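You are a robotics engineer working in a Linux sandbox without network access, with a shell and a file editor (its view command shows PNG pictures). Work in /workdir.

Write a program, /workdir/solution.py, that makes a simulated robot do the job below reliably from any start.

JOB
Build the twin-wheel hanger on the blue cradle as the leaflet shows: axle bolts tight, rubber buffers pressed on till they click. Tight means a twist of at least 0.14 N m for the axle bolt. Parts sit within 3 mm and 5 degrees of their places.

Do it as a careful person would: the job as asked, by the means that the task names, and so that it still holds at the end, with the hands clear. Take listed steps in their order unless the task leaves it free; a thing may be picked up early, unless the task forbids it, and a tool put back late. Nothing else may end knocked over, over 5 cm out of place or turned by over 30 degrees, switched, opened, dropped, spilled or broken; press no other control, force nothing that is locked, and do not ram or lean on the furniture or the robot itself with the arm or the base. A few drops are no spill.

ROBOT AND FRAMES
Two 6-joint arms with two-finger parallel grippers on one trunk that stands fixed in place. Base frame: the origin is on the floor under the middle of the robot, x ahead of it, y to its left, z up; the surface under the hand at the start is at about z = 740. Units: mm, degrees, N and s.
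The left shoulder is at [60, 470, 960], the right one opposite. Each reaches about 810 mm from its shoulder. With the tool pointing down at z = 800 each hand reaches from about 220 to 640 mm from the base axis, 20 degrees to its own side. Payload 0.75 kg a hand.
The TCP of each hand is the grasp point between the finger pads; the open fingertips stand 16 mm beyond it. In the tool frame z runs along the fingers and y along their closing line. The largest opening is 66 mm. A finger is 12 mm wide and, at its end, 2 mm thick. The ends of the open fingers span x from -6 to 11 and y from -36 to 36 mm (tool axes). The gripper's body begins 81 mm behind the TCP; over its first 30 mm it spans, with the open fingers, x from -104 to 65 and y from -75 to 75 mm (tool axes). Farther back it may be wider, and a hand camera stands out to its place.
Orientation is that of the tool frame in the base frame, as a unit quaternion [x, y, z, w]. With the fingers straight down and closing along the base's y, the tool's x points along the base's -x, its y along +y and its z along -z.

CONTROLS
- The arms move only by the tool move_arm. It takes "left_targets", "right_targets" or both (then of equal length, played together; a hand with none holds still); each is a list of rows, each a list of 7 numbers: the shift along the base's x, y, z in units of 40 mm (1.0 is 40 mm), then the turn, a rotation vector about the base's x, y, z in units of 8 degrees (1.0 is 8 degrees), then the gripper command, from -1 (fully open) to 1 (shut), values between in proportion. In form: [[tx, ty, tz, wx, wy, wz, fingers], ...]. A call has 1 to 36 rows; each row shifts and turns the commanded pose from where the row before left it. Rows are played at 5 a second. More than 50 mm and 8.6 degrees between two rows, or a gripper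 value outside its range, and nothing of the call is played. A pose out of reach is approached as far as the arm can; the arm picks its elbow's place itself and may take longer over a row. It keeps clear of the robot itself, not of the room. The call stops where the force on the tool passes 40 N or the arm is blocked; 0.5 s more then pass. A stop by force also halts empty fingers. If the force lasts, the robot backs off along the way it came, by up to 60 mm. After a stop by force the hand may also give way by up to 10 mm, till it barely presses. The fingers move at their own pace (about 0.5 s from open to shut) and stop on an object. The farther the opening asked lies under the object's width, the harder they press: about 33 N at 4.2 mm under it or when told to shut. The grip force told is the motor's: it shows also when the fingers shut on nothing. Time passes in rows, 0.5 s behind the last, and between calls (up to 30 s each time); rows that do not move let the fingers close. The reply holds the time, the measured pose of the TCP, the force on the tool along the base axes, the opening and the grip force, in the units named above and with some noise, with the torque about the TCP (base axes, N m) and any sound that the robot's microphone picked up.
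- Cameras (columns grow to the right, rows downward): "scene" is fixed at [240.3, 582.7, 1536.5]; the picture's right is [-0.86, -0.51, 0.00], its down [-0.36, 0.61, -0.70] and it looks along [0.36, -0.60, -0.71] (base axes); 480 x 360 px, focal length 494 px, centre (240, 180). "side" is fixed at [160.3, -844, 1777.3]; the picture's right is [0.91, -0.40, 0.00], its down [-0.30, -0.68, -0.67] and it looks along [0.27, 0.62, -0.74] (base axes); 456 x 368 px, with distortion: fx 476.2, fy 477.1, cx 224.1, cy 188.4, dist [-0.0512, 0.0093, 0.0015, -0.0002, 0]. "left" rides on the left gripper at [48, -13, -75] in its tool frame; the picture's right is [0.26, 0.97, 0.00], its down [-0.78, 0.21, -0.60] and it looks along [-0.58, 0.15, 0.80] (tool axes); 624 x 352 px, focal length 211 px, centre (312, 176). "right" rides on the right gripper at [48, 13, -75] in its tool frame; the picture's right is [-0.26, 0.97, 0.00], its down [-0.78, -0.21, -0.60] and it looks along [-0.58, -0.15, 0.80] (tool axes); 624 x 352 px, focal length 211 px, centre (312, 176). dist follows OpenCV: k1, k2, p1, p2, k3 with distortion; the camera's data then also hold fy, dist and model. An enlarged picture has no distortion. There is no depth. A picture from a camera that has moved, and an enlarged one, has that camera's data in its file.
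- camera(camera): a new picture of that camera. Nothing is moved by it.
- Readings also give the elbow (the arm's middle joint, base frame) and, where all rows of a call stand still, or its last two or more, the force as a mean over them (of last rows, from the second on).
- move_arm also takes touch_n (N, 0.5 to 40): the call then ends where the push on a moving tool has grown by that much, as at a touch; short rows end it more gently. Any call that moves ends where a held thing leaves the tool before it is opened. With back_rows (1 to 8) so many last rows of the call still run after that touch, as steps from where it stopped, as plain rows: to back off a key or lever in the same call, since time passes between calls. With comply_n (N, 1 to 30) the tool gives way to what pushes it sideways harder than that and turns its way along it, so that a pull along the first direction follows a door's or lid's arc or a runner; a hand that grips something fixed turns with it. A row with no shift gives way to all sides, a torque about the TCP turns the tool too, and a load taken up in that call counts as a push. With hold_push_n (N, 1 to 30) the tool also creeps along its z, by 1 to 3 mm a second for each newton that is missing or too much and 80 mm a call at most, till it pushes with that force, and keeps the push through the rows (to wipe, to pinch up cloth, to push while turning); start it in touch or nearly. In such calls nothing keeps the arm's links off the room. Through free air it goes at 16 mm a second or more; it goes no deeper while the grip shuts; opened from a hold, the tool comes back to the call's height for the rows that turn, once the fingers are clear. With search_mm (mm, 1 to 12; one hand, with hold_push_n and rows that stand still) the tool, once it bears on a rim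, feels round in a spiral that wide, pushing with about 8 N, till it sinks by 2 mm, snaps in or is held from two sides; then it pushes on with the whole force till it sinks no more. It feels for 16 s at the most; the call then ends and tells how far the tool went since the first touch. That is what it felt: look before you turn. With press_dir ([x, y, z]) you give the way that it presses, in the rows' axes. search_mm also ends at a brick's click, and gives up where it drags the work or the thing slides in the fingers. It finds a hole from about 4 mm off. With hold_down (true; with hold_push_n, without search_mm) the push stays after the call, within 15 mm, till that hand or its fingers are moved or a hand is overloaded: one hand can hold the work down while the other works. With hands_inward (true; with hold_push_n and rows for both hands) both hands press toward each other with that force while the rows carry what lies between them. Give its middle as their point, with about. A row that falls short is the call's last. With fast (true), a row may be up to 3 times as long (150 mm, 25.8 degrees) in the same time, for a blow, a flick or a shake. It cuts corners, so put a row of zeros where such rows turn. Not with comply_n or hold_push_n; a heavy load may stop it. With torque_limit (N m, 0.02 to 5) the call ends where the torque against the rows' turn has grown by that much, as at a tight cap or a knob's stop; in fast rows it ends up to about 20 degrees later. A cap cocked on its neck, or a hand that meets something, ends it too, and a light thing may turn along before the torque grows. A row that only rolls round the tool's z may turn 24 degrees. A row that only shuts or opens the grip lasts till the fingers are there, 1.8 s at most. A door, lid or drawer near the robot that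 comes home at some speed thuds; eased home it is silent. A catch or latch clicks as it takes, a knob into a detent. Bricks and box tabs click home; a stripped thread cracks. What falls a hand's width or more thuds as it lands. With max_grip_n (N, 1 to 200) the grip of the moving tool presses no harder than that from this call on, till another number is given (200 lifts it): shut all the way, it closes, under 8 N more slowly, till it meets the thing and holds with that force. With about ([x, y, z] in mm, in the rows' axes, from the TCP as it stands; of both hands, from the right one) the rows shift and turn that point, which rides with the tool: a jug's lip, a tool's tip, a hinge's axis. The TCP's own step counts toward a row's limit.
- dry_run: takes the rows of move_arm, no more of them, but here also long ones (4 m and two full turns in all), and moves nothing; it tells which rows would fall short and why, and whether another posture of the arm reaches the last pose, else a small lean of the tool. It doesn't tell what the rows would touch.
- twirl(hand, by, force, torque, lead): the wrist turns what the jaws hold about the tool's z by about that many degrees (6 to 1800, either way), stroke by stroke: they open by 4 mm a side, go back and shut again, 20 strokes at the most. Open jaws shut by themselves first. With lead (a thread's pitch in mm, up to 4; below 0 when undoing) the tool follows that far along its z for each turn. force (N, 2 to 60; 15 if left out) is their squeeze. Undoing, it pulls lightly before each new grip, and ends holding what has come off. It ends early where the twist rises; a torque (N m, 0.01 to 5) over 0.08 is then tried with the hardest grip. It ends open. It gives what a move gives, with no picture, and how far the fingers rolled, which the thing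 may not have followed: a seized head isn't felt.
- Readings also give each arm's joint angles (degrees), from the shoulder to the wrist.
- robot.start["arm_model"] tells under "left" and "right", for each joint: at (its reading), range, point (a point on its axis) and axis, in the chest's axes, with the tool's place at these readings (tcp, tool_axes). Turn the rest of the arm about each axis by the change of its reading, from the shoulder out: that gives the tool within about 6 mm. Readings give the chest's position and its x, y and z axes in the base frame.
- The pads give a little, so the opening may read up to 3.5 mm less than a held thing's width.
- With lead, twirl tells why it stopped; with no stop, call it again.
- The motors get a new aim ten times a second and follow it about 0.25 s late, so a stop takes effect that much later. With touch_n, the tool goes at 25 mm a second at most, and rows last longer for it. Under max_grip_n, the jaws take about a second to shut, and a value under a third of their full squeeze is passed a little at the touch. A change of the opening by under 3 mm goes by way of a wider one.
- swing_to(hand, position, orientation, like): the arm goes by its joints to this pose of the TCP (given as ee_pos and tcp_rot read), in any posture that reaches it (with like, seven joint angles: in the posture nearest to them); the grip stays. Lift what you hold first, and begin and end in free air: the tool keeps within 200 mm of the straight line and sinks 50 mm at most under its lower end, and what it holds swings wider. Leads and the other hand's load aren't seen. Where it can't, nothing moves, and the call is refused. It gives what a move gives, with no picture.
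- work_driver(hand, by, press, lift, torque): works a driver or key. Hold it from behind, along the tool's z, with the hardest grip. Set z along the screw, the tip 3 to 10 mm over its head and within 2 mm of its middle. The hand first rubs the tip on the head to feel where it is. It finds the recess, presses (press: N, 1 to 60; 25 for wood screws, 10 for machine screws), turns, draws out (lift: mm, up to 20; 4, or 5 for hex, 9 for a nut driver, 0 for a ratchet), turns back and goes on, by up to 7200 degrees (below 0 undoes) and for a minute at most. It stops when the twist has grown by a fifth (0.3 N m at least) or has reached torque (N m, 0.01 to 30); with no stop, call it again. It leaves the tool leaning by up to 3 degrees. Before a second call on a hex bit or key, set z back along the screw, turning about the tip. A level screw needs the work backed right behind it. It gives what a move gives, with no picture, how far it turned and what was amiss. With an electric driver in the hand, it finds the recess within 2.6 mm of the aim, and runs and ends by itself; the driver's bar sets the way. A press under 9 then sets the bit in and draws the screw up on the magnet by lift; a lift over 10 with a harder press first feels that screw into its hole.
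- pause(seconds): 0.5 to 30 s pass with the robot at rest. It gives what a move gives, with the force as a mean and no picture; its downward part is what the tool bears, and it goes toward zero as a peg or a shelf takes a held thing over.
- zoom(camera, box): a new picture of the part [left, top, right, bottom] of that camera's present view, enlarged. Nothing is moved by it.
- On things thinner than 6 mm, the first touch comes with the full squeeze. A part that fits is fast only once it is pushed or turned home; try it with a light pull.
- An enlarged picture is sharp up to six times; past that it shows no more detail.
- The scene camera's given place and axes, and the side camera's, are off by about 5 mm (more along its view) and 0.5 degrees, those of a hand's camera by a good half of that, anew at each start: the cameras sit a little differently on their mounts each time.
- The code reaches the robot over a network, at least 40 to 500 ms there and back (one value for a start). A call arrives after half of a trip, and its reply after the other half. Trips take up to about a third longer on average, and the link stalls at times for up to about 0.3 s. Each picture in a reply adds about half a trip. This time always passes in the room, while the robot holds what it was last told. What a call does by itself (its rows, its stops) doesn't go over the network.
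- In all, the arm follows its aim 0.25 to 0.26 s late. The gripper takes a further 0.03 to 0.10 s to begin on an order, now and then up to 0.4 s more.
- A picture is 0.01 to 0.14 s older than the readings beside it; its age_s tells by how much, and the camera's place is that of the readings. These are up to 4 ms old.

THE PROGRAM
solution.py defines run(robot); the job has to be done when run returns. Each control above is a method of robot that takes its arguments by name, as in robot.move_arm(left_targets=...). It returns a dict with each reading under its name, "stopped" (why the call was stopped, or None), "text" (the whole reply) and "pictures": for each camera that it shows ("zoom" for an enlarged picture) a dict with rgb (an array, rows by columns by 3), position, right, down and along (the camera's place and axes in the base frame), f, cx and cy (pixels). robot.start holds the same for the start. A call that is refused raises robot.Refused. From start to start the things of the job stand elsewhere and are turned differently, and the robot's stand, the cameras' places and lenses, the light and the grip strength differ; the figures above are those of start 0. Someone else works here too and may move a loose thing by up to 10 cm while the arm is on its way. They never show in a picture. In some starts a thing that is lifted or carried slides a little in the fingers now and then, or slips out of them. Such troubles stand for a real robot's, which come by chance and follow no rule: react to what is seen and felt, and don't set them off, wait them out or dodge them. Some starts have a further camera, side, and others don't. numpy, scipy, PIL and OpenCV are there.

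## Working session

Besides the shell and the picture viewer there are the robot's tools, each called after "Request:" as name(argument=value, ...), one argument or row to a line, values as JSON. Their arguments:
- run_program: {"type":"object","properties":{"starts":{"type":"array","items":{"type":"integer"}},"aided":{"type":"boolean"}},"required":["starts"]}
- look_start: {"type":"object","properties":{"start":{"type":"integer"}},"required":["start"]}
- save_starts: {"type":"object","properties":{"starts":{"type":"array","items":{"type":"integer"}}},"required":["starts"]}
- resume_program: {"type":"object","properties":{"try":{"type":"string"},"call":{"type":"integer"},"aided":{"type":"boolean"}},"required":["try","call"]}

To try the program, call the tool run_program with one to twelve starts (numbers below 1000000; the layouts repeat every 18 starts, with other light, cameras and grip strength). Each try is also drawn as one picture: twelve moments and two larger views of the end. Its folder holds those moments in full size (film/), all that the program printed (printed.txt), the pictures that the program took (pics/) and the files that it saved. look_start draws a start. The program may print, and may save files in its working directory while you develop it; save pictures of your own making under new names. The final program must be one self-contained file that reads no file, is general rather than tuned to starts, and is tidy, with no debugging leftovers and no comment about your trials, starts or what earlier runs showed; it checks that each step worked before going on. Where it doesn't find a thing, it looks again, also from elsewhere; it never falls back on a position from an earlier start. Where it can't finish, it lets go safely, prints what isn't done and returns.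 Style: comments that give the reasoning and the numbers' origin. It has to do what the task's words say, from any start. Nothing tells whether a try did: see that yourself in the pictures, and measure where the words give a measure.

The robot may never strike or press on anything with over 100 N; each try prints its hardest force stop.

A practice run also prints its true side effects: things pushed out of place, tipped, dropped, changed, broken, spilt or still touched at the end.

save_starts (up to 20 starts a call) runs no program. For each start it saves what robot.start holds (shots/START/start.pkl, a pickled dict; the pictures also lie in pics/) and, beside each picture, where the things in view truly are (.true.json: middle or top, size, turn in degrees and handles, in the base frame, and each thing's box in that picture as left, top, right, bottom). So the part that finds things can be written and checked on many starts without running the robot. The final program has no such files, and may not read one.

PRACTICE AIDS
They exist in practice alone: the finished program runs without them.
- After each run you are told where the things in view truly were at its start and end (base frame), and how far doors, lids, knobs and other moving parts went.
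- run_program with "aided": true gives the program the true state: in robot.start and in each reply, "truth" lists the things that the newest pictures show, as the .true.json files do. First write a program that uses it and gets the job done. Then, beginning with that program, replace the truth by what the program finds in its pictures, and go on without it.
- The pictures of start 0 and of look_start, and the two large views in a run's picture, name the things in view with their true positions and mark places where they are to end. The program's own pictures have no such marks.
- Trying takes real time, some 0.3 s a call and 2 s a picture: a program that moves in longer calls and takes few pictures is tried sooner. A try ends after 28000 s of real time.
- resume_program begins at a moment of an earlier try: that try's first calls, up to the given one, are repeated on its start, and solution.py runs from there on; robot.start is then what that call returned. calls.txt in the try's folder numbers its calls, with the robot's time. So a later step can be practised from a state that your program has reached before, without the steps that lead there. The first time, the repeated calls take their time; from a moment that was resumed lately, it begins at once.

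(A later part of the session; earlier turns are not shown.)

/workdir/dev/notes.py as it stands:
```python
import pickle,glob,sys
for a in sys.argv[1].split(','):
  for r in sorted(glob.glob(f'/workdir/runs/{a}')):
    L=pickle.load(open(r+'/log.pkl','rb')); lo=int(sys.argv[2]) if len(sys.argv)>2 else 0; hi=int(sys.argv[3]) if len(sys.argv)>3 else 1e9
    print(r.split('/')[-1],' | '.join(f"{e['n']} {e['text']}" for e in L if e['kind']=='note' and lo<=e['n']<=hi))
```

Request:
run_program(
  starts=[288,290,292,294,295,296,298,300,301,302,303,304],
)

```text
start 288: the program ran to its end; ended at 1244 s after 838 calls; force stops 0; side effects: none; picture: runs/038_start288/film.png
truly, at the start (base frame, mm): hanger frame middle [592.0, 225.0, 767.0], turned -76.0 degrees; nylon wheel middle [421.0, 29.0, 749.0], turned 155.0 degrees; brass bush middle [598.0, -167.0, 773.0], turned -84.0 degrees; axle washer middle [548.0, -172.0, 770.0], turned -84.0 degrees; nylon wheel middle [410.0, -346.0, 749.0], turned 171.0 degrees; brass bush middle [603.0, -219.0, 773.0], turned -84.0 degrees; axle washer middle [553.0, -224.0, 770.0], turned -84.0 degrees; axle bolt middle [581.0, -300.0, 747.0], turned -135.0 degrees; rubber buffer middle [498.0, -177.0, 769.0], turned -84.0 degrees; axle bolt middle [407.0, -231.0, 747.0], turned -14.0 degrees; rubber buffer middle [503.0, -229.0, 769.0], turned -84.0 degrees; nylon guide middle [485.0, -395.0, 753.0], turned -84.0 degrees; coil spring middle [395.0, -430.0, 751.0], turned -95.0 degrees; axle board middle [575.0, -195.0, 756.0], turned -84.0 degrees; nylon guide middle [475.0, -455.0, 753.0], turned -98.0 degrees; latch plate middle [595.0, -435.0, 749.0], turned -87.0 degrees
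truly, at the end (base frame, mm): hanger frame middle [536.0, 0.0, 770.0], turned -90.0 degrees; nylon wheel middle [585.0, 50.0, 769.0], turned 111.0 degrees; brass bush middle [585.0, 50.0, 773.0], turned 30.0 degrees; axle washer middle [585.0, 50.0, 788.0], turned -133.0 degrees; nylon wheel middle [584.0, -50.0, 769.0], turned 6.0 degrees; brass bush middle [584.0, -50.0, 773.0], turned 150.0 degrees; axle washer middle [584.0, -51.0, 788.0], turned 124.0 degrees; axle bolt middle [584.0, -51.0, 778.0], turned 72.0 degrees; rubber buffer middle [585.0, 105.0, 770.0], turned 152.0 degrees; axle bolt middle [585.0, 49.0, 778.0], turned 102.0 degrees; rubber buffer middle [584.0, -107.0, 770.0], turned 155.0 degrees; coil spring middle [395.0, -430.0, 751.0], turned -95.0 degrees; nylon guide middle [475.0, -455.0, 753.0], turned -98.0 degrees; wax pot middle [510.0, 435.0, 763.0], turned -90.0 degrees; nylon guide middle [485.0, -395.0, 753.0], turned -84.0 degrees; floor guide middle [510.0, 525.0, 757.0], turned -102.0 degrees
838 The hanger is built.
838 calls 838 sim 1244 real 1885

start 290: the program ran to its end; ended at 1342 s after 826 calls; force stops 0; side effects: none; picture: runs/038_start290/film.png
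truly, at the start (base frame, mm): hanger frame middle [407.0, 341.0, 765.0], turned 47.0 degrees; nylon wheel middle [342.0, 60.0, 749.0], turned -60.0 degrees; brass bush middle [511.0, -54.0, 773.0], turned -86.0 degrees; axle washer middle [462.0, -58.0, 770.0], turned -86.0 degrees; nylon wheel middle [344.0, -194.0, 749.0], turned -64.0 degrees; brass bush middle [515.0, -106.0, 773.0], turned -86.0 degrees; axle washer middle [466.0, -110.0, 770.0], turned -86.0 degrees; axle bolt middle [625.0, -208.0, 747.0], turned 1.0 degrees; rubber buffer middle [412.0, -62.0, 769.0], turned -86.0 degrees; axle bolt middle [468.0, -179.0, 747.0], turned 9.0 degrees; rubber buffer middle [416.0, -113.0, 769.0], turned -86.0 degrees; frame rest middle [447.0, 368.0, 746.0], turned -159.0 degrees; coil spring middle [345.0, -330.0, 751.0], turned -95.0 degrees; nylon guide middle [435.0, -295.0, 753.0], turned -84.0 degrees; axle board middle [489.0, -82.0, 756.0], turned -86.0 degrees; nylon guide middle [425.0, -355.0, 753.0], turned -98.0 degrees
truly, at the end (base frame, mm): hanger frame middle [486.0, 100.0, 770.0], turned -90.0 degrees; nylon wheel middle [535.0, 151.0, 769.0], turned -176.0 degrees; brass bush middle [534.0, 151.0, 773.0], turned -38.0 degrees; axle washer middle [535.0, 150.0, 788.0], turned -59.0 degrees; nylon wheel middle [535.0, 50.0, 769.0], turned 51.0 degrees; brass bush middle [534.0, 50.0, 773.0], turned -35.0 degrees; axle washer middle [534.0, 50.0, 788.0], turned -18.0 degrees; axle bolt middle [534.0, 50.0, 778.0], turned 100.0 degrees; rubber buffer middle [534.0, 206.0, 770.0], turned -136.0 degrees; axle bolt middle [534.0, 150.0, 778.0], turned 94.0 degrees; rubber buffer middle [534.0, -6.0, 770.0], turned 6.0 degrees; latch bar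 middle [345.0, -530.0, 746.0], turned -88.0 degrees; anti-jump disc middle [360.0, 550.0, 749.0], turned -90.0 degrees; wax pot middle [460.0, 535.0, 763.0], turned -90.0 degrees; coil spring middle [345.0, -330.0, 751.0], turned -95.0 degrees; nylon guide middle [425.0, -355.0, 753.0], turned -98.0 degrees
126 slide in the left wheel: the left arm was stopped in row 8 (left hand): the held thing left the tool
183 slide in the right wheel: the wheel is not where it was expected
189 slide in the right wheel: the right arm did not get where it was sent
826 The hanger is built.
826 calls 826 sim 1342 real 1985

start 292: the program ran to its end; ended at 1512 s after 1066 calls; force stops 0; side effects: none; picture: runs/038_start292/film.png
truly, at the start (base frame, mm): hanger frame middle [458.0, 229.0, 766.0], turned -72.0 degrees; nylon wheel middle [321.0, -218.0, 749.0], turned 83.0 degrees; brass bush middle [503.0, -189.0, 773.0], turned -88.0 degrees; axle washer middle [453.0, -190.0, 770.0], turned -88.0 degrees; nylon wheel middle [296.0, -54.0, 749.0], turned 95.0 degrees; brass bush middle [505.0, -241.0, 773.0], turned -88.0 degrees; axle washer middle [455.0, -242.0, 770.0], turned -88.0 degrees; axle bolt middle [288.0, -139.0, 747.0], turned -76.0 degrees; rubber buffer middle [403.0, -192.0, 769.0], turned -88.0 degrees; axle bolt middle [413.0, -340.0, 747.0], turned -74.0 degrees; rubber buffer middle [405.0, -244.0, 769.0], turned -88.0 degrees; axle board middle [479.0, -216.0, 756.0], turned -88.0 degrees; nylon guide middle [385.0, -395.0, 753.0], turned -84.0 degrees; coil spring middle [295.0, -430.0, 751.0], turned -95.0 degrees; nylon guide middle [375.0, -455.0, 753.0], turned -98.0 degrees; latch plate middle [495.0, -435.0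, 749.0], turned -87.0 degrees
truly, at the end (base frame, mm): hanger frame middle [436.0, 0.0, 770.0], turned -90.0 degrees; nylon wheel middle [485.0, -50.0, 769.0], turned -126.0 degrees; brass bush middle [485.0, 50.0, 773.0], turned 12.0 degrees; axle washer middle [484.0, 50.0, 788.0], turned -1.0 degrees; nylon wheel middle [485.0, 50.0, 769.0], turned -164.0 degrees; brass bush middle [485.0, -50.0, 773.0], turned 7.0 degrees; axle washer middle [485.0, -50.0, 788.0], turned -160.0 degrees; axle bolt middle [484.0, 50.0, 778.0], turned 79.0 degrees; rubber buffer middle [484.0, 106.0, 770.0], turned -12.0 degrees; axle bolt middle [484.0, -50.0, 778.0], turned 61.0 degrees; rubber buffer middle [484.0, -106.0, 770.0], turned 36.0 degrees; anti-jump disc middle [310.0, 450.0, 749.0], turned -90.0 degrees; anti-jump disc middle [295.0, 530.0, 749.0], turned -90.0 degrees; nylon guide middle [375.0, -455.0, 753.0], turned -98.0 degrees; wax pot middle [410.0, 435.0, 763.0], turned -90.0 degrees; coil spring middle [295.0, -430.0, 751.0], turned -95.0 degrees
81 put the frame on its pins: the frame tips in the fingers
141 put the frame on its pins: the frame tips in the fingers
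198 put the frame on its pins: the left arm was stopped in row 9 (left hand): the held thing left the tool
536 lay on the right washer: the right arm was stopped in row 8 (right hand): the held thing left the tool
911 tighten the right bolt: the bolt is stiff, but its head is not seen on the washer
963 press on the left buffer: the buffer is not where it was expected
1066 The hanger is built.
1066 calls 1066 sim 1512 real 2150

start 294: the program ran to its end; ended at 1472 s after 976 calls; force stops 0; side effects: none; picture: runs/038_start294/film.png
truly, at the start (base frame, mm): hanger frame middle [525.0, 257.0, 766.0], turned 94.0 degrees; nylon wheel middle [381.0, -158.0, 749.0], turned 8.0 degrees; brass bush middle [566.0, -193.0, 773.0], turned -91.0 degrees; axle washer middle [516.0, -192.0, 770.0], turned -91.0 degrees; nylon wheel middle [373.0, -260.0, 749.0], turned 69.0 degrees; brass bush middle [565.0, -245.0, 773.0], turned -91.0 degrees; axle washer middle [515.0, -244.0, 770.0], turned -91.0 degrees; axle bolt middle [676.0, -91.0, 747.0], turned -32.0 degrees; rubber buffer middle [466.0, -192.0, 769.0], turned -91.0 degrees; axle bolt middle [660.0, -342.0, 747.0], turned -106.0 degrees; rubber buffer middle [465.0, -244.0, 769.0], turned -91.0 degrees; nylon guide middle [485.0, -395.0, 753.0], turned -84.0 degrees; coil spring middle [395.0, -430.0, 751.0], turned -95.0 degrees; axle board middle [541.0, -218.0, 756.0], turned -91.0 degrees; nylon guide middle [475.0, -455.0, 753.0], turned -98.0 degrees; latch plate middle [595.0, -435.0, 749.0], turned -87.0 degrees
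truly, at the end (base frame, mm): hanger frame middle [536.0, 0.0, 770.0], turned -90.0 degrees; nylon wheel middle [584.0, 51.0, 769.0], turned 43.0 degrees; brass bush middle [584.0, 51.0, 773.0], turned -43.0 degrees; axle washer middle [584.0, 51.0, 788.0], turned -154.0 degrees; nylon wheel middle [585.0, -49.0, 769.0], turned 169.0 degrees; brass bush middle [584.0, -49.0, 773.0], turned 10.0 degrees; axle washer middle [585.0, -49.0, 788.0], turned 12.0 degrees; axle bolt middle [584.0, 50.0, 778.0], turned 87.0 degrees; rubber buffer middle [584.0, 106.0, 770.0], turned 160.0 degrees; axle bolt middle [585.0, -50.0, 778.0], turned 60.0 degrees; rubber buffer middle [585.0, -106.0, 770.0], turned 82.0 degrees; anti-jump disc middle [395.0, 530.0, 749.0], turned -90.0 degrees; coil spring middle [395.0, -430.0, 751.0], turned -95.0 degrees; nylon guide middle [475.0, -455.0, 753.0], turned -98.0 degrees; nylon guide middle [485.0, -395.0, 753.0], turned -84.0 degrees; floor guide middle [510.0, 525.0, 757.0], turned -102.0 degrees
380 put in the right bush: the bush has moved in the fingers
951 press on the right buffer: the frame stands askew on its pins
976 The hanger is built.
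976 calls 976 sim 1472 real 2273

start 295: the program ran to its end; ended at 1161 s after 843 calls; force stops 0; side effects: none; picture: runs/038_start295/film.png
truly, at the start (base frame, mm): hanger frame middle [345.0, 349.0, 766.0], turned -68.0 degrees; nylon wheel middle [273.0, -89.0, 749.0], turned 47.0 degrees; brass bush middle [520.0, -84.0, 773.0], turned -89.0 degrees; axle washer middle [470.0, -84.0, 770.0], turned -89.0 degrees; nylon wheel middle [321.0, -217.0, 749.0], turned -78.0 degrees; brass bush middle [521.0, -136.0, 773.0], turned -89.0 degrees; axle washer middle [471.0, -136.0, 770.0], turned -89.0 degrees; axle bolt middle [298.0, 16.0, 747.0], turned -118.0 degrees; rubber buffer middle [420.0, -85.0, 769.0], turned -89.0 degrees; axle bolt middle [595.0, -246.0, 747.0], turned -11.0 degrees; rubber buffer middle [421.0, -137.0, 769.0], turned -89.0 degrees; nylon guide middle [385.0, -295.0, 753.0], turned -84.0 degrees; coil spring middle [295.0, -330.0, 751.0], turned -95.0 degrees; nylon guide middle [375.0, -355.0, 753.0], turned -98.0 degrees; axle board middle [496.0, -110.0, 756.0], turned -89.0 degrees; latch plate middle [495.0, -335.0, 749.0], turned -87.0 degrees
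truly, at the end (base frame, mm): hanger frame middle [436.0, 100.0, 770.0], turned -90.0 degrees; nylon wheel middle [485.0, 149.0, 769.0], turned -144.0 degrees; brass bush middle [485.0, 149.0, 773.0], turned -106.0 degrees; axle washer middle [485.0, 149.0, 788.0], turned -26.0 degrees; nylon wheel middle [484.0, 49.0, 769.0], turned 145.0 degrees; brass bush middle [484.0, 49.0, 773.0], turned -40.0 degrees; axle washer middle [484.0, 49.0, 788.0], turned -11.0 degrees; axle bolt middle [485.0, 149.0, 778.0], turned 113.0 degrees; rubber buffer middle [486.0, 205.0, 770.0], turned -130.0 degrees; axle bolt middle [484.0, 49.0, 778.0], turned 82.0 degrees; rubber buffer middle [484.0, -7.0, 770.0], turned 49.0 degrees; anti-jump disc middle [310.0, 550.0, 749.0], turned -90.0 degrees; wax pot middle [410.0, 535.0, 763.0], turned -90.0 degrees; latch bar middle [295.0, -530.0, 746.0], turned -88.0 degrees; nylon guide middle [375.0, -355.0, 753.0], turned -98.0 degrees; coil spring middle [295.0, -330.0, 751.0], turned -95.0 degrees
843 The hanger is built.
843 calls 843 sim 1161 real 1729

start 296: the program ran to its end; ended at 1373 s after 902 calls; force stops 0; side effects: none; picture: runs/038_start296/film.png
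truly, at the start (base frame, mm): hanger frame middle [519.0, 212.0, 766.0], turned 174.0 degrees; nylon wheel middle [343.0, -165.0, 749.0], turned -58.0 degrees; brass bush middle [540.0, -194.0, 773.0], turned -91.0 degrees; axle washer middle [490.0, -194.0, 770.0], turned -91.0 degrees; nylon wheel middle [318.0, -268.0, 749.0], turned -159.0 degrees; brass bush middle [539.0, -246.0, 773.0], turned -91.0 degrees; axle washer middle [489.0, -246.0, 770.0], turned -91.0 degrees; axle bolt middle [613.0, -331.0, 747.0], turned 166.0 degrees; rubber buffer middle [440.0, -193.0, 769.0], turned -91.0 degrees; axle bolt middle [602.0, 12.0, 747.0], turned -35.0 degrees; rubber buffer middle [439.0, -245.0, 769.0], turned -91.0 degrees; coil spring middle [345.0, -430.0, 751.0], turned -95.0 degrees; frame rest middle [544.0, 215.0, 746.0], turned -163.0 degrees; nylon guide middle [435.0, -395.0, 753.0], turned -84.0 degrees; axle board middle [514.0, -220.0, 756.0], turned -91.0 degrees; nylon guide middle [425.0, -455.0, 753.0], turned -98.0 degrees
truly, at the end (base frame, mm): hanger frame middle [486.0, 0.0, 770.0], turned -90.0 degrees; nylon wheel middle [535.0, 50.0, 769.0], turned -1.0 degrees; brass bush middle [535.0, 50.0, 773.0], turned -14.0 degrees; axle washer middle [534.0, 50.0, 788.0], turned -160.0 degrees; nylon wheel middle [534.0, -50.0, 769.0], turned -30.0 degrees; brass bush middle [534.0, -49.0, 773.0], turned -9.0 degrees; axle washer middle [534.0, -49.0, 788.0], turned 15.0 degrees; axle bolt middle [534.0, -50.0, 778.0], turned 68.0 degrees; rubber buffer middle [534.0, 106.0, 770.0], turned -33.0 degrees; axle bolt middle [534.0, 50.0, 778.0], turned 16.0 degrees; rubber buffer middle [535.0, -106.0, 770.0], turned 125.0 degrees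; coil spring middle [345.0, -430.0, 751.0], turned -95.0 degrees; anti-jump disc middle [345.0, 530.0, 749.0], turned -90.0 degrees; anti-jump disc middle [360.0, 450.0, 749.0], turned -90.0 degrees; nylon guide middle [425.0, -455.0, 753.0], turned -98.0 degrees; nylon guide middle [435.0, -395.0, 753.0], turned -84.0 degrees
902 The hanger is built.
902 calls 902 sim 1373 real 2098

start 298: the program ran to its end; ended at 1649 s after 978 calls; force stops 0; side effects: none; picture: runs/038_start298/film.png
truly, at the start (base frame, mm): hanger frame middle [410.0, 296.0, 766.0], turned -172.0 degrees; nylon wheel middle [395.0, 73.0, 749.0], turned -31.0 degrees; brass bush middle [590.0, -149.0, 773.0], turned -90.0 degrees; axle washer middle [540.0, -149.0, 770.0], turned -90.0 degrees; nylon wheel middle [417.0, -296.0, 749.0], turned 114.0 degrees; brass bush middle [590.0, -201.0, 773.0], turned -90.0 degrees; axle washer middle [540.0, -201.0, 770.0], turned -90.0 degrees; axle bolt middle [723.0, -187.0, 747.0], turned -15.0 degrees; rubber buffer middle [490.0, -149.0, 769.0], turned -90.0 degrees; axle bolt middle [597.0, -82.0, 747.0], turned -83.0 degrees; rubber buffer middle [490.0, -201.0, 769.0], turned -90.0 degrees; coil spring middle [395.0, -380.0, 751.0], turned -95.0 degrees; nylon guide middle [485.0, -345.0, 753.0], turned -84.0 degrees; frame rest middle [409.0, 304.0, 746.0], turned -172.0 degrees; nylon guide middle [475.0, -405.0, 753.0], turned -98.0 degrees; axle board middle [565.0, -175.0, 756.0], turned -90.0 degrees
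truly, at the end (base frame, mm): hanger frame middle [536.0, 50.0, 770.0], turned -90.0 degrees; nylon wheel middle [584.0, 100.0, 769.0], turned 103.0 degrees; brass bush middle [584.0, 100.0, 773.0], turned -66.0 degrees; axle washer middle [585.0, 100.0, 788.0], turned 0.0 degrees; nylon wheel middle [584.0, 0.0, 769.0], turned -26.0 degrees; brass bush middle [584.0, 0.0, 773.0], turned 46.0 degrees; axle washer middle [584.0, 0.0, 788.0], turned 44.0 degrees; axle bolt middle [584.0, 0.0, 778.0], turned 86.0 degrees; rubber buffer middle [585.0, 156.0, 770.0], turned -6.0 degrees; axle bolt middle [584.0, 100.0, 778.0], turned 31.0 degrees; rubber buffer middle [584.0, -56.0, 770.0], turned 0.0 degrees; anti-jump disc middle [410.0, 500.0, 749.0], turned -90.0 degrees; latch bar middle [395.0, -580.0, 746.0], turned -88.0 degrees; coil spring middle [395.0, -380.0, 751.0], turned -95.0 degrees; anti-jump disc middle [395.0, 580.0, 749.0], turned -90.0 degrees; nylon guide middle [475.0, -405.0, 753.0], turned -98.0 degrees
163 slide in the left wheel: the wheel is not under the hole of its fork
333 put in the right bush: the right arm was stopped in row 8 (right hand): the held thing left the tool
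470 lay on the right washer: the washer is not where it was expected
978 The hanger is built.
978 calls 978 sim 1648 real 2444

start 300: the program ran to its end; ended at 1783 s after 1002 calls; force stops 0; side effects: none; picture: runs/038_start300/film.png
truly, at the start (base frame, mm): hanger frame middle [473.0, 327.0, 766.0], turned -62.0 degrees; nylon wheel middle [358.0, 111.0, 749.0], turned 163.0 degrees; brass bush middle [540.0, -99.0, 773.0], turned -90.0 degrees; axle washer middle [490.0, -99.0, 770.0], turned -90.0 degrees; nylon wheel middle [344.0, -77.0, 749.0], turned 7.0 degrees; brass bush middle [540.0, -151.0, 773.0], turned -90.0 degrees; axle washer middle [490.0, -151.0, 770.0], turned -90.0 degrees; axle bolt middle [566.0, -208.0, 747.0], turned 25.0 degrees; rubber buffer middle [440.0, -99.0, 769.0], turned -90.0 degrees; axle bolt middle [593.0, -11.0, 747.0], turned 168.0 degrees; rubber buffer middle [440.0, -151.0, 769.0], turned -90.0 degrees; coil spring middle [345.0, -330.0, 751.0], turned -95.0 degrees; nylon guide middle [435.0, -295.0, 753.0], turned -84.0 degrees; frame rest middle [506.0, 365.0, 746.0], turned 175.0 degrees; axle board middle [515.0, -125.0, 756.0], turned -90.0 degrees; nylon guide middle [425.0, -355.0, 753.0], turned -98.0 degrees
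truly, at the end (base frame, mm): hanger frame middle [486.0, 100.0, 770.0], turned -90.0 degrees; nylon wheel middle [534.0, 150.0, 769.0], turned 43.0 degrees; brass bush middle [534.0, 150.0, 773.0], turned -68.0 degrees; axle washer middle [534.0, 150.0, 788.0], turned -49.0 degrees; nylon wheel middle [535.0, 50.0, 769.0], turned 77.0 degrees; brass bush middle [534.0, 50.0, 773.0], turned -102.0 degrees; axle washer middle [534.0, 50.0, 788.0], turned -148.0 degrees; axle bolt middle [534.0, 50.0, 778.0], turned 77.0 degrees; rubber buffer middle [535.0, 206.0, 770.0], turned -128.0 degrees; axle bolt middle [534.0, 150.0, 778.0], turned 169.0 degrees; rubber buffer middle [534.0, -6.0, 770.0], turned -161.0 degrees; latch bar middle [345.0, -530.0, 746.0], turned -88.0 degrees; anti-jump disc middle [360.0, 550.0, 749.0], turned -90.0 degrees; wax pot middle [460.0, 535.0, 763.0], turned -90.0 degrees; coil spring middle [345.0, -330.0, 751.0], turned -95.0 degrees; nylon guide middle [425.0, -355.0, 753.0], turned -98.0 degrees
79 put the frame on its pins: the frame tips in the fingers
137 put the frame on its pins: the frame tips in the fingers
501 lay on the left washer: the washer is not in line with its bush
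1002 The hanger is built.
1002 calls 1002 sim 1783 real 2496

start 301: the program ran to its end; ended at 1425 s after 994 calls; force stops 0; side effects: none; picture: runs/038_start301/film.png
truly, at the start (base frame, mm): hanger frame middle [467.0, 227.0, 766.0], turned 30.0 degrees; nylon wheel middle [340.0, -93.0, 749.0], turned 50.0 degrees; brass bush middle [515.0, -208.0, 773.0], turned -74.0 degrees; axle washer middle [467.0, -222.0, 770.0], turned -74.0 degrees; nylon wheel middle [318.0, -272.0, 749.0], turned -131.0 degrees; brass bush middle [530.0, -258.0, 773.0], turned -74.0 degrees; axle washer middle [482.0, -272.0, 770.0], turned -74.0 degrees; axle bolt middle [555.0, -147.0, 747.0], turned -153.0 degrees; rubber buffer middle [419.0, -236.0, 769.0], turned -74.0 degrees; axle bolt middle [595.0, 49.0, 747.0], turned 158.0 degrees; rubber buffer middle [434.0, -285.0, 769.0], turned -74.0 degrees; nylon guide middle [435.0, -395.0, 753.0], turned -84.0 degrees; nylon guide middle [425.0, -455.0, 753.0], turned -98.0 degrees; frame rest middle [429.0, 223.0, 746.0], turned -178.0 degrees; coil spring middle [345.0, -430.0, 751.0], turned -95.0 degrees; axle board middle [498.0, -240.0, 756.0], turned -74.0 degrees
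truly, at the end (base frame, mm): hanger frame middle [486.0, 0.0, 770.0], turned -90.0 degrees; nylon wheel middle [534.0, 50.0, 769.0], turned 108.0 degrees; brass bush middle [535.0, 50.0, 773.0], turned 8.0 degrees; axle washer middle [535.0, 50.0, 788.0], turned -173.0 degrees; nylon wheel middle [534.0, -50.0, 769.0], turned 32.0 degrees; brass bush middle [534.0, -50.0, 773.0], turned 20.0 degrees; axle washer middle [534.0, -50.0, 788.0], turned 38.0 degrees; axle bolt middle [534.0, -51.0, 778.0], turned 69.0 degrees; rubber buffer middle [535.0, 105.0, 770.0], turned 70.0 degrees; axle bolt middle [535.0, 49.0, 778.0], turned 136.0 degrees; rubber buffer middle [534.0, -107.0, 770.0], turned 79.0 degrees; coil spring middle [345.0, -430.0, 751.0], turned -95.0 degrees; anti-jump disc middle [360.0, 450.0, 749.0], turned -90.0 degrees; anti-jump disc middle [345.0, 530.0, 749.0], turned -90.0 degrees; nylon guide middle [425.0, -455.0, 753.0], turned -98.0 degrees; wax pot middle [460.0, 435.0, 763.0], turned -90.0 degrees
76 put the frame on its pins: the frame tips in the fingers
696 put in the right bolt: the grip on the bolt failed
994 The hanger is built.
994 calls 994 sim 1425 real 2146

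start 302: the program ran to its end; ended at 1515 s after 1106 calls; force stops 0; side effects: none; picture: runs/038_start302/film.png
truly, at the start (base frame, mm): hanger frame middle [448.0, 411.0, 766.0], turned 141.0 degrees; nylon wheel middle [330.0, 93.0, 749.0], turned -90.0 degrees; brass bush middle [548.0, -40.0, 773.0], turned -89.0 degrees; axle washer middle [498.0, -40.0, 770.0], turned -89.0 degrees; nylon wheel middle [431.0, -172.0, 749.0], turned 98.0 degrees; brass bush middle [549.0, -92.0, 773.0], turned -89.0 degrees; axle washer middle [499.0, -92.0, 770.0], turned -89.0 degrees; axle bolt middle [649.0, -159.0, 747.0], turned 91.0 degrees; rubber buffer middle [448.0, -41.0, 769.0], turned -89.0 degrees; axle bolt middle [294.0, -150.0, 747.0], turned 127.0 degrees; rubber buffer middle [449.0, -93.0, 769.0], turned -89.0 degrees; coil spring middle [345.0, -280.0, 751.0], turned -95.0 degrees; frame rest middle [412.0, 392.0, 746.0], turned 179.0 degrees; nylon guide middle [435.0, -245.0, 753.0], turned -84.0 degrees; axle board middle [523.0, -66.0, 756.0], turned -89.0 degrees; nylon guide middle [425.0, -305.0, 753.0], turned -98.0 degrees
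truly, at the end (base frame, mm): hanger frame middle [486.0, 150.0, 771.0], turned -90.0 degrees; nylon wheel middle [534.0, 200.0, 770.0], turned -164.0 degrees; brass bush middle [535.0, 200.0, 774.0], turned -34.0 degrees; axle washer middle [534.0, 200.0, 789.0], turned -31.0 degrees; nylon wheel middle [534.0, 100.0, 771.0], turned -21.0 degrees; brass bush middle [534.0, 100.0, 775.0], turned -109.0 degrees; axle washer middle [509.0, 129.0, 763.0], turned -31.0 degrees; axle bolt middle [535.0, 200.0, 779.0], turned 125.0 degrees; rubber buffer middle [535.0, 256.0, 770.0], turned -47.0 degrees; axle bolt middle [534.0, 100.0, 777.0], turned 125.0 degrees; rubber buffer middle [533.0, 44.0, 772.0], turned -55.0 degrees; latch bar middle [345.0, -480.0, 746.0], turned -88.0 degrees; anti-jump disc middle [360.0, 600.0, 749.0], turned -90.0 degrees; frame rest middle [411.0, 391.0, 746.0], turned 179.0 degrees; wax pot middle [460.0, 585.0, 763.0], turned -90.0 degrees; nylon guide middle [425.0, -305.0, 753.0], turned -98.0 degrees
80 put the frame on its pins: the frame tips in the fingers
490 lay on the right washer: the washer is not in line with its bush
786 put in the right bolt: the bolt does not go into its hole
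965 tighten the right bolt: the bolt does not get tight
1106 The hanger is built.
1106 calls 1106 sim 1515 real 2433

start 303: the program ran to its end; ended at 1558 s after 886 calls; force stops 0; side effects: none; picture: runs/038_start303/film.png
truly, at the start (base frame, mm): hanger frame middle [407.0, 387.0, 766.0], turned 166.0 degrees; nylon wheel middle [360.0, 197.0, 749.0], turned -56.0 degrees; brass bush middle [559.0, -100.0, 773.0], turned -90.0 degrees; axle washer middle [509.0, -100.0, 770.0], turned -90.0 degrees; nylon wheel middle [377.0, -208.0, 749.0], turned 105.0 degrees; brass bush middle [560.0, -152.0, 773.0], turned -90.0 degrees; axle washer middle [510.0, -152.0, 770.0], turned -90.0 degrees; axle bolt middle [418.0, -34.0, 747.0], turned -78.0 degrees; rubber buffer middle [459.0, -100.0, 769.0], turned -90.0 degrees; axle bolt middle [347.0, 13.0, 747.0], turned 173.0 degrees; rubber buffer middle [460.0, -152.0, 769.0], turned -90.0 degrees; nylon guide middle [435.0, -295.0, 753.0], turned -84.0 degrees; nylon guide middle [425.0, -355.0, 753.0], turned -98.0 degrees; coil spring middle [345.0, -330.0, 751.0], turned -95.0 degrees; latch plate middle [545.0, -335.0, 749.0], turned -87.0 degrees; axle board middle [535.0, -126.0, 756.0], turned -90.0 degrees
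truly, at the end (base frame, mm): hanger frame middle [486.0, 99.0, 770.0], turned -90.0 degrees; nylon wheel middle [534.0, 150.0, 769.0], turned 153.0 degrees; brass bush middle [534.0, 150.0, 773.0], turned 34.0 degrees; axle washer middle [535.0, 149.0, 788.0], turned -98.0 degrees; nylon wheel middle [534.0, 50.0, 769.0], turned 36.0 degrees; brass bush middle [534.0, 49.0, 773.0], turned -45.0 degrees; axle washer middle [534.0, 49.0, 788.0], turned -19.0 degrees; axle bolt middle [535.0, 149.0, 778.0], turned -8.0 degrees; rubber buffer middle [535.0, 205.0, 770.0], turned -120.0 degrees; axle bolt middle [534.0, 49.0, 778.0], turned 73.0 degrees; rubber buffer middle [534.0, -7.0, 770.0], turned -4.0 degrees; latch bar middle [345.0, -530.0, 746.0], turned -88.0 degrees; anti-jump disc middle [360.0, 550.0, 749.0], turned -90.0 degrees; frame rest middle [367.0, 375.0, 746.0], turned -173.0 degrees; wax pot middle [460.0, 535.0, 763.0], turned -90.0 degrees; coil spring middle [345.0, -330.0, 751.0], turned -95.0 degrees
886 The hanger is built.
886 calls 886 sim 1558 real 2311

start 304: the program ran to its end; ended at 1355 s after 796 calls; force stops 0; side effects: none; picture: runs/038_start304/film.png
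truly, at the start (base frame, mm): hanger frame middle [427.0, 180.0, 764.0], turned -14.0 degrees; nylon wheel middle [609.0, -149.0, 749.0], turned 127.0 degrees; brass bush middle [532.0, -258.0, 773.0], turned -88.0 degrees; axle washer middle [482.0, -260.0, 770.0], turned -88.0 degrees; nylon wheel middle [354.0, -74.0, 749.0], turned -120.0 degrees; brass bush middle [534.0, -310.0, 773.0], turned -88.0 degrees; axle washer middle [484.0, -312.0, 770.0], turned -88.0 degrees; axle bolt middle [365.0, -407.0, 747.0], turned 70.0 degrees; rubber buffer middle [432.0, -262.0, 769.0], turned -88.0 degrees; axle bolt middle [488.0, -181.0, 747.0], turned -79.0 degrees; rubber buffer middle [434.0, -314.0, 769.0], turned -88.0 degrees; frame rest middle [396.0, 165.0, 746.0], turned -164.0 degrees; nylon guide middle [435.0, -445.0, 753.0], turned -84.0 degrees; nylon guide middle [425.0, -505.0, 753.0], turned -98.0 degrees; coil spring middle [345.0, -480.0, 751.0], turned -95.0 degrees; axle board middle [508.0, -285.0, 756.0], turned -88.0 degrees
truly, at the end (base frame, mm): hanger frame middle [486.0, -50.0, 770.0], turned -91.0 degrees; nylon wheel middle [535.0, 0.0, 769.0], turned 161.0 degrees; brass bush middle [535.0, -1.0, 773.0], turned -17.0 degrees; axle washer middle [535.0, 0.0, 788.0], turned -36.0 degrees; nylon wheel middle [534.0, -101.0, 769.0], turned -17.0 degrees; brass bush middle [534.0, -100.0, 773.0], turned 20.0 degrees; axle washer middle [534.0, -100.0, 788.0], turned 33.0 degrees; axle bolt middle [534.0, -101.0, 778.0], turned 42.0 degrees; rubber buffer middle [535.0, 55.0, 770.0], turned 119.0 degrees; axle bolt middle [535.0, -1.0, 778.0], turned 73.0 degrees; rubber buffer middle [533.0, -157.0, 770.0], turned 41.0 degrees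; anti-jump disc middle [345.0, 480.0, 749.0], turned -90.0 degrees; coil spring middle [345.0, -480.0, 751.0], turned -95.0 degrees; anti-jump disc middle [360.0, 400.0, 749.0], turned -90.0 degrees; nylon guide middle [425.0, -505.0, 753.0], turned -98.0 degrees; nylon guide middle [435.0, -445.0, 753.0], turned -84.0 degrees
375 lay on the right washer: the washer is not in line with its bush
796 The hanger is built.
796 calls 796 sim 1354 real 2018
```

```bash
cd /workdir && ls && wc -l src/*.py && ls dev | head -100 && python3 dev/notes.py '038*302' 400 1000 | tr '|' '\n' | head -150
```

```text
dev
pics
runs
shots
solution.py
src
start0
    95 src/a_math.py
   155 src/b_shapes.py
   241 src/c_vision.py
   117 src/d_things.py
   319 src/e_arm.py
   211 src/f_find.py
   158 src/g_plan.py
   300 src/h_bench.py
   366 src/i_hands.py
   452 src/j_job.py
  2414 total
a.txt
an1.py
an10.py
an11.py
an12.py
an13.py
an14.py
an15.py
an16.py
an17.py
an18.py
an19.py
an2.py
an20.py
an21.py
an22.py
an23.py
an3.py
an4.py
an5.py
an6.py
an7.py
an8.py
an9.py
b.txt
ba1.py
ba2.py
ba3.py
bar.py
barstat.py
boltc.pkl
boltcases.pkl
boltr.pkl
build.py
calib.py
cases.pkl
dbg.py
drops.py
e1.py
ed.py
err.pkl
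err1.py
err2.py
final.py
fing.py
fits.py
fr.py
g.py
geo.py
geo2.py
geo3.py
guard.py
head.txt
idv.py
ins.py
jit.py
jq.py
kin.py
lab.py
lagstat.py
lay.py
layouts.pkl
lib.py
lint.py
lint2.py
lost.py
m.png
m1.py
m2.png
mh.py
mo.py
mont.py
mounts.pkl
moves.py
notes.py
off.py
p_body.py
plansim.py
prof.py
pt.py
realbolts.pkl
reloc.py
show.py
slips.py
srch.py
stud.py
sv.py
t1.py
t10.py
t11.py
t12.py
t2.py
t20.py
t21.py
t22.py
t23.py
t24.py
t24_bolt.pkl
t24_washer.pkl
t25.py
038_start302 413 peck bush -1.6 [ 0.3 -0.9] 0.0 
 423 bush left -0.2 
 427 bush off [-0.3 -0.2 -0.2] 
 427 washer l (-35, 'top') 3.1  
 439 short -1.7 
 459 washer off [0.4 0.5 0.5] 
 459 washer l (-40, 'top') 7.0  
 469 short -1.1 
 490 washer off [1.7 1.4 0.3] 
 490 !! lay on the right washer: the washer is not in line with its bush 
 510 washer off [-0.1  0.1  1.1] 
 510 bolt r (-110, 'shank') 15.5 stage 
 520 short 0.1 
 534 bolt l (-55, 'top') 5.4  
 547 short -0.7 
 576 peck bolt -0.1 [ 0.6 -0.3] 0.0 
 587 bolt in [-0.3 -0.1  0.3] 
 591 stands 0.78 [0.3 0.  3.4] 
 591 turn l 10 20 1.4 
 595 stands 0.65 [-0.1 -0.1  3.3] 
 675 tight 19 17.9 0.05 [0.1, 0.09, 0.15, 0.3, 0.33] 32.8 
 679 stands 0.59 [-1.1  0.3  1.2] 
 679 bolt r (-55, 'top') 8.7  
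 689 short -0.7 
 731 peck bolt 4.2 [10.1 -9.6] 0.0 
 754 peck bolt 6.8 [-1.1 -0.1] 0.0 
 786 peck bolt 6.8 [-0.6 -0.7] 0.0 
 786 !! put in the right bolt: the bolt does not go into its hole 
 818 peck bolt 0.3 [0.2 0. ] 0.0 
 826 bolt in [ 0.7 -0.6  3.5] 
 830 stands 0.82 [0.3 0.2 3.3] 
 830 turn l 20 -10 4.0 
 835 stands 0.61 [ 0.2 -0.7  3.4] 
 965 !! tighten the right bolt: the bolt does not get tight 
 970 turn l 15 -10 3.8 
 973 stands 0.73 [-0.1  0.1 -1.2]
```

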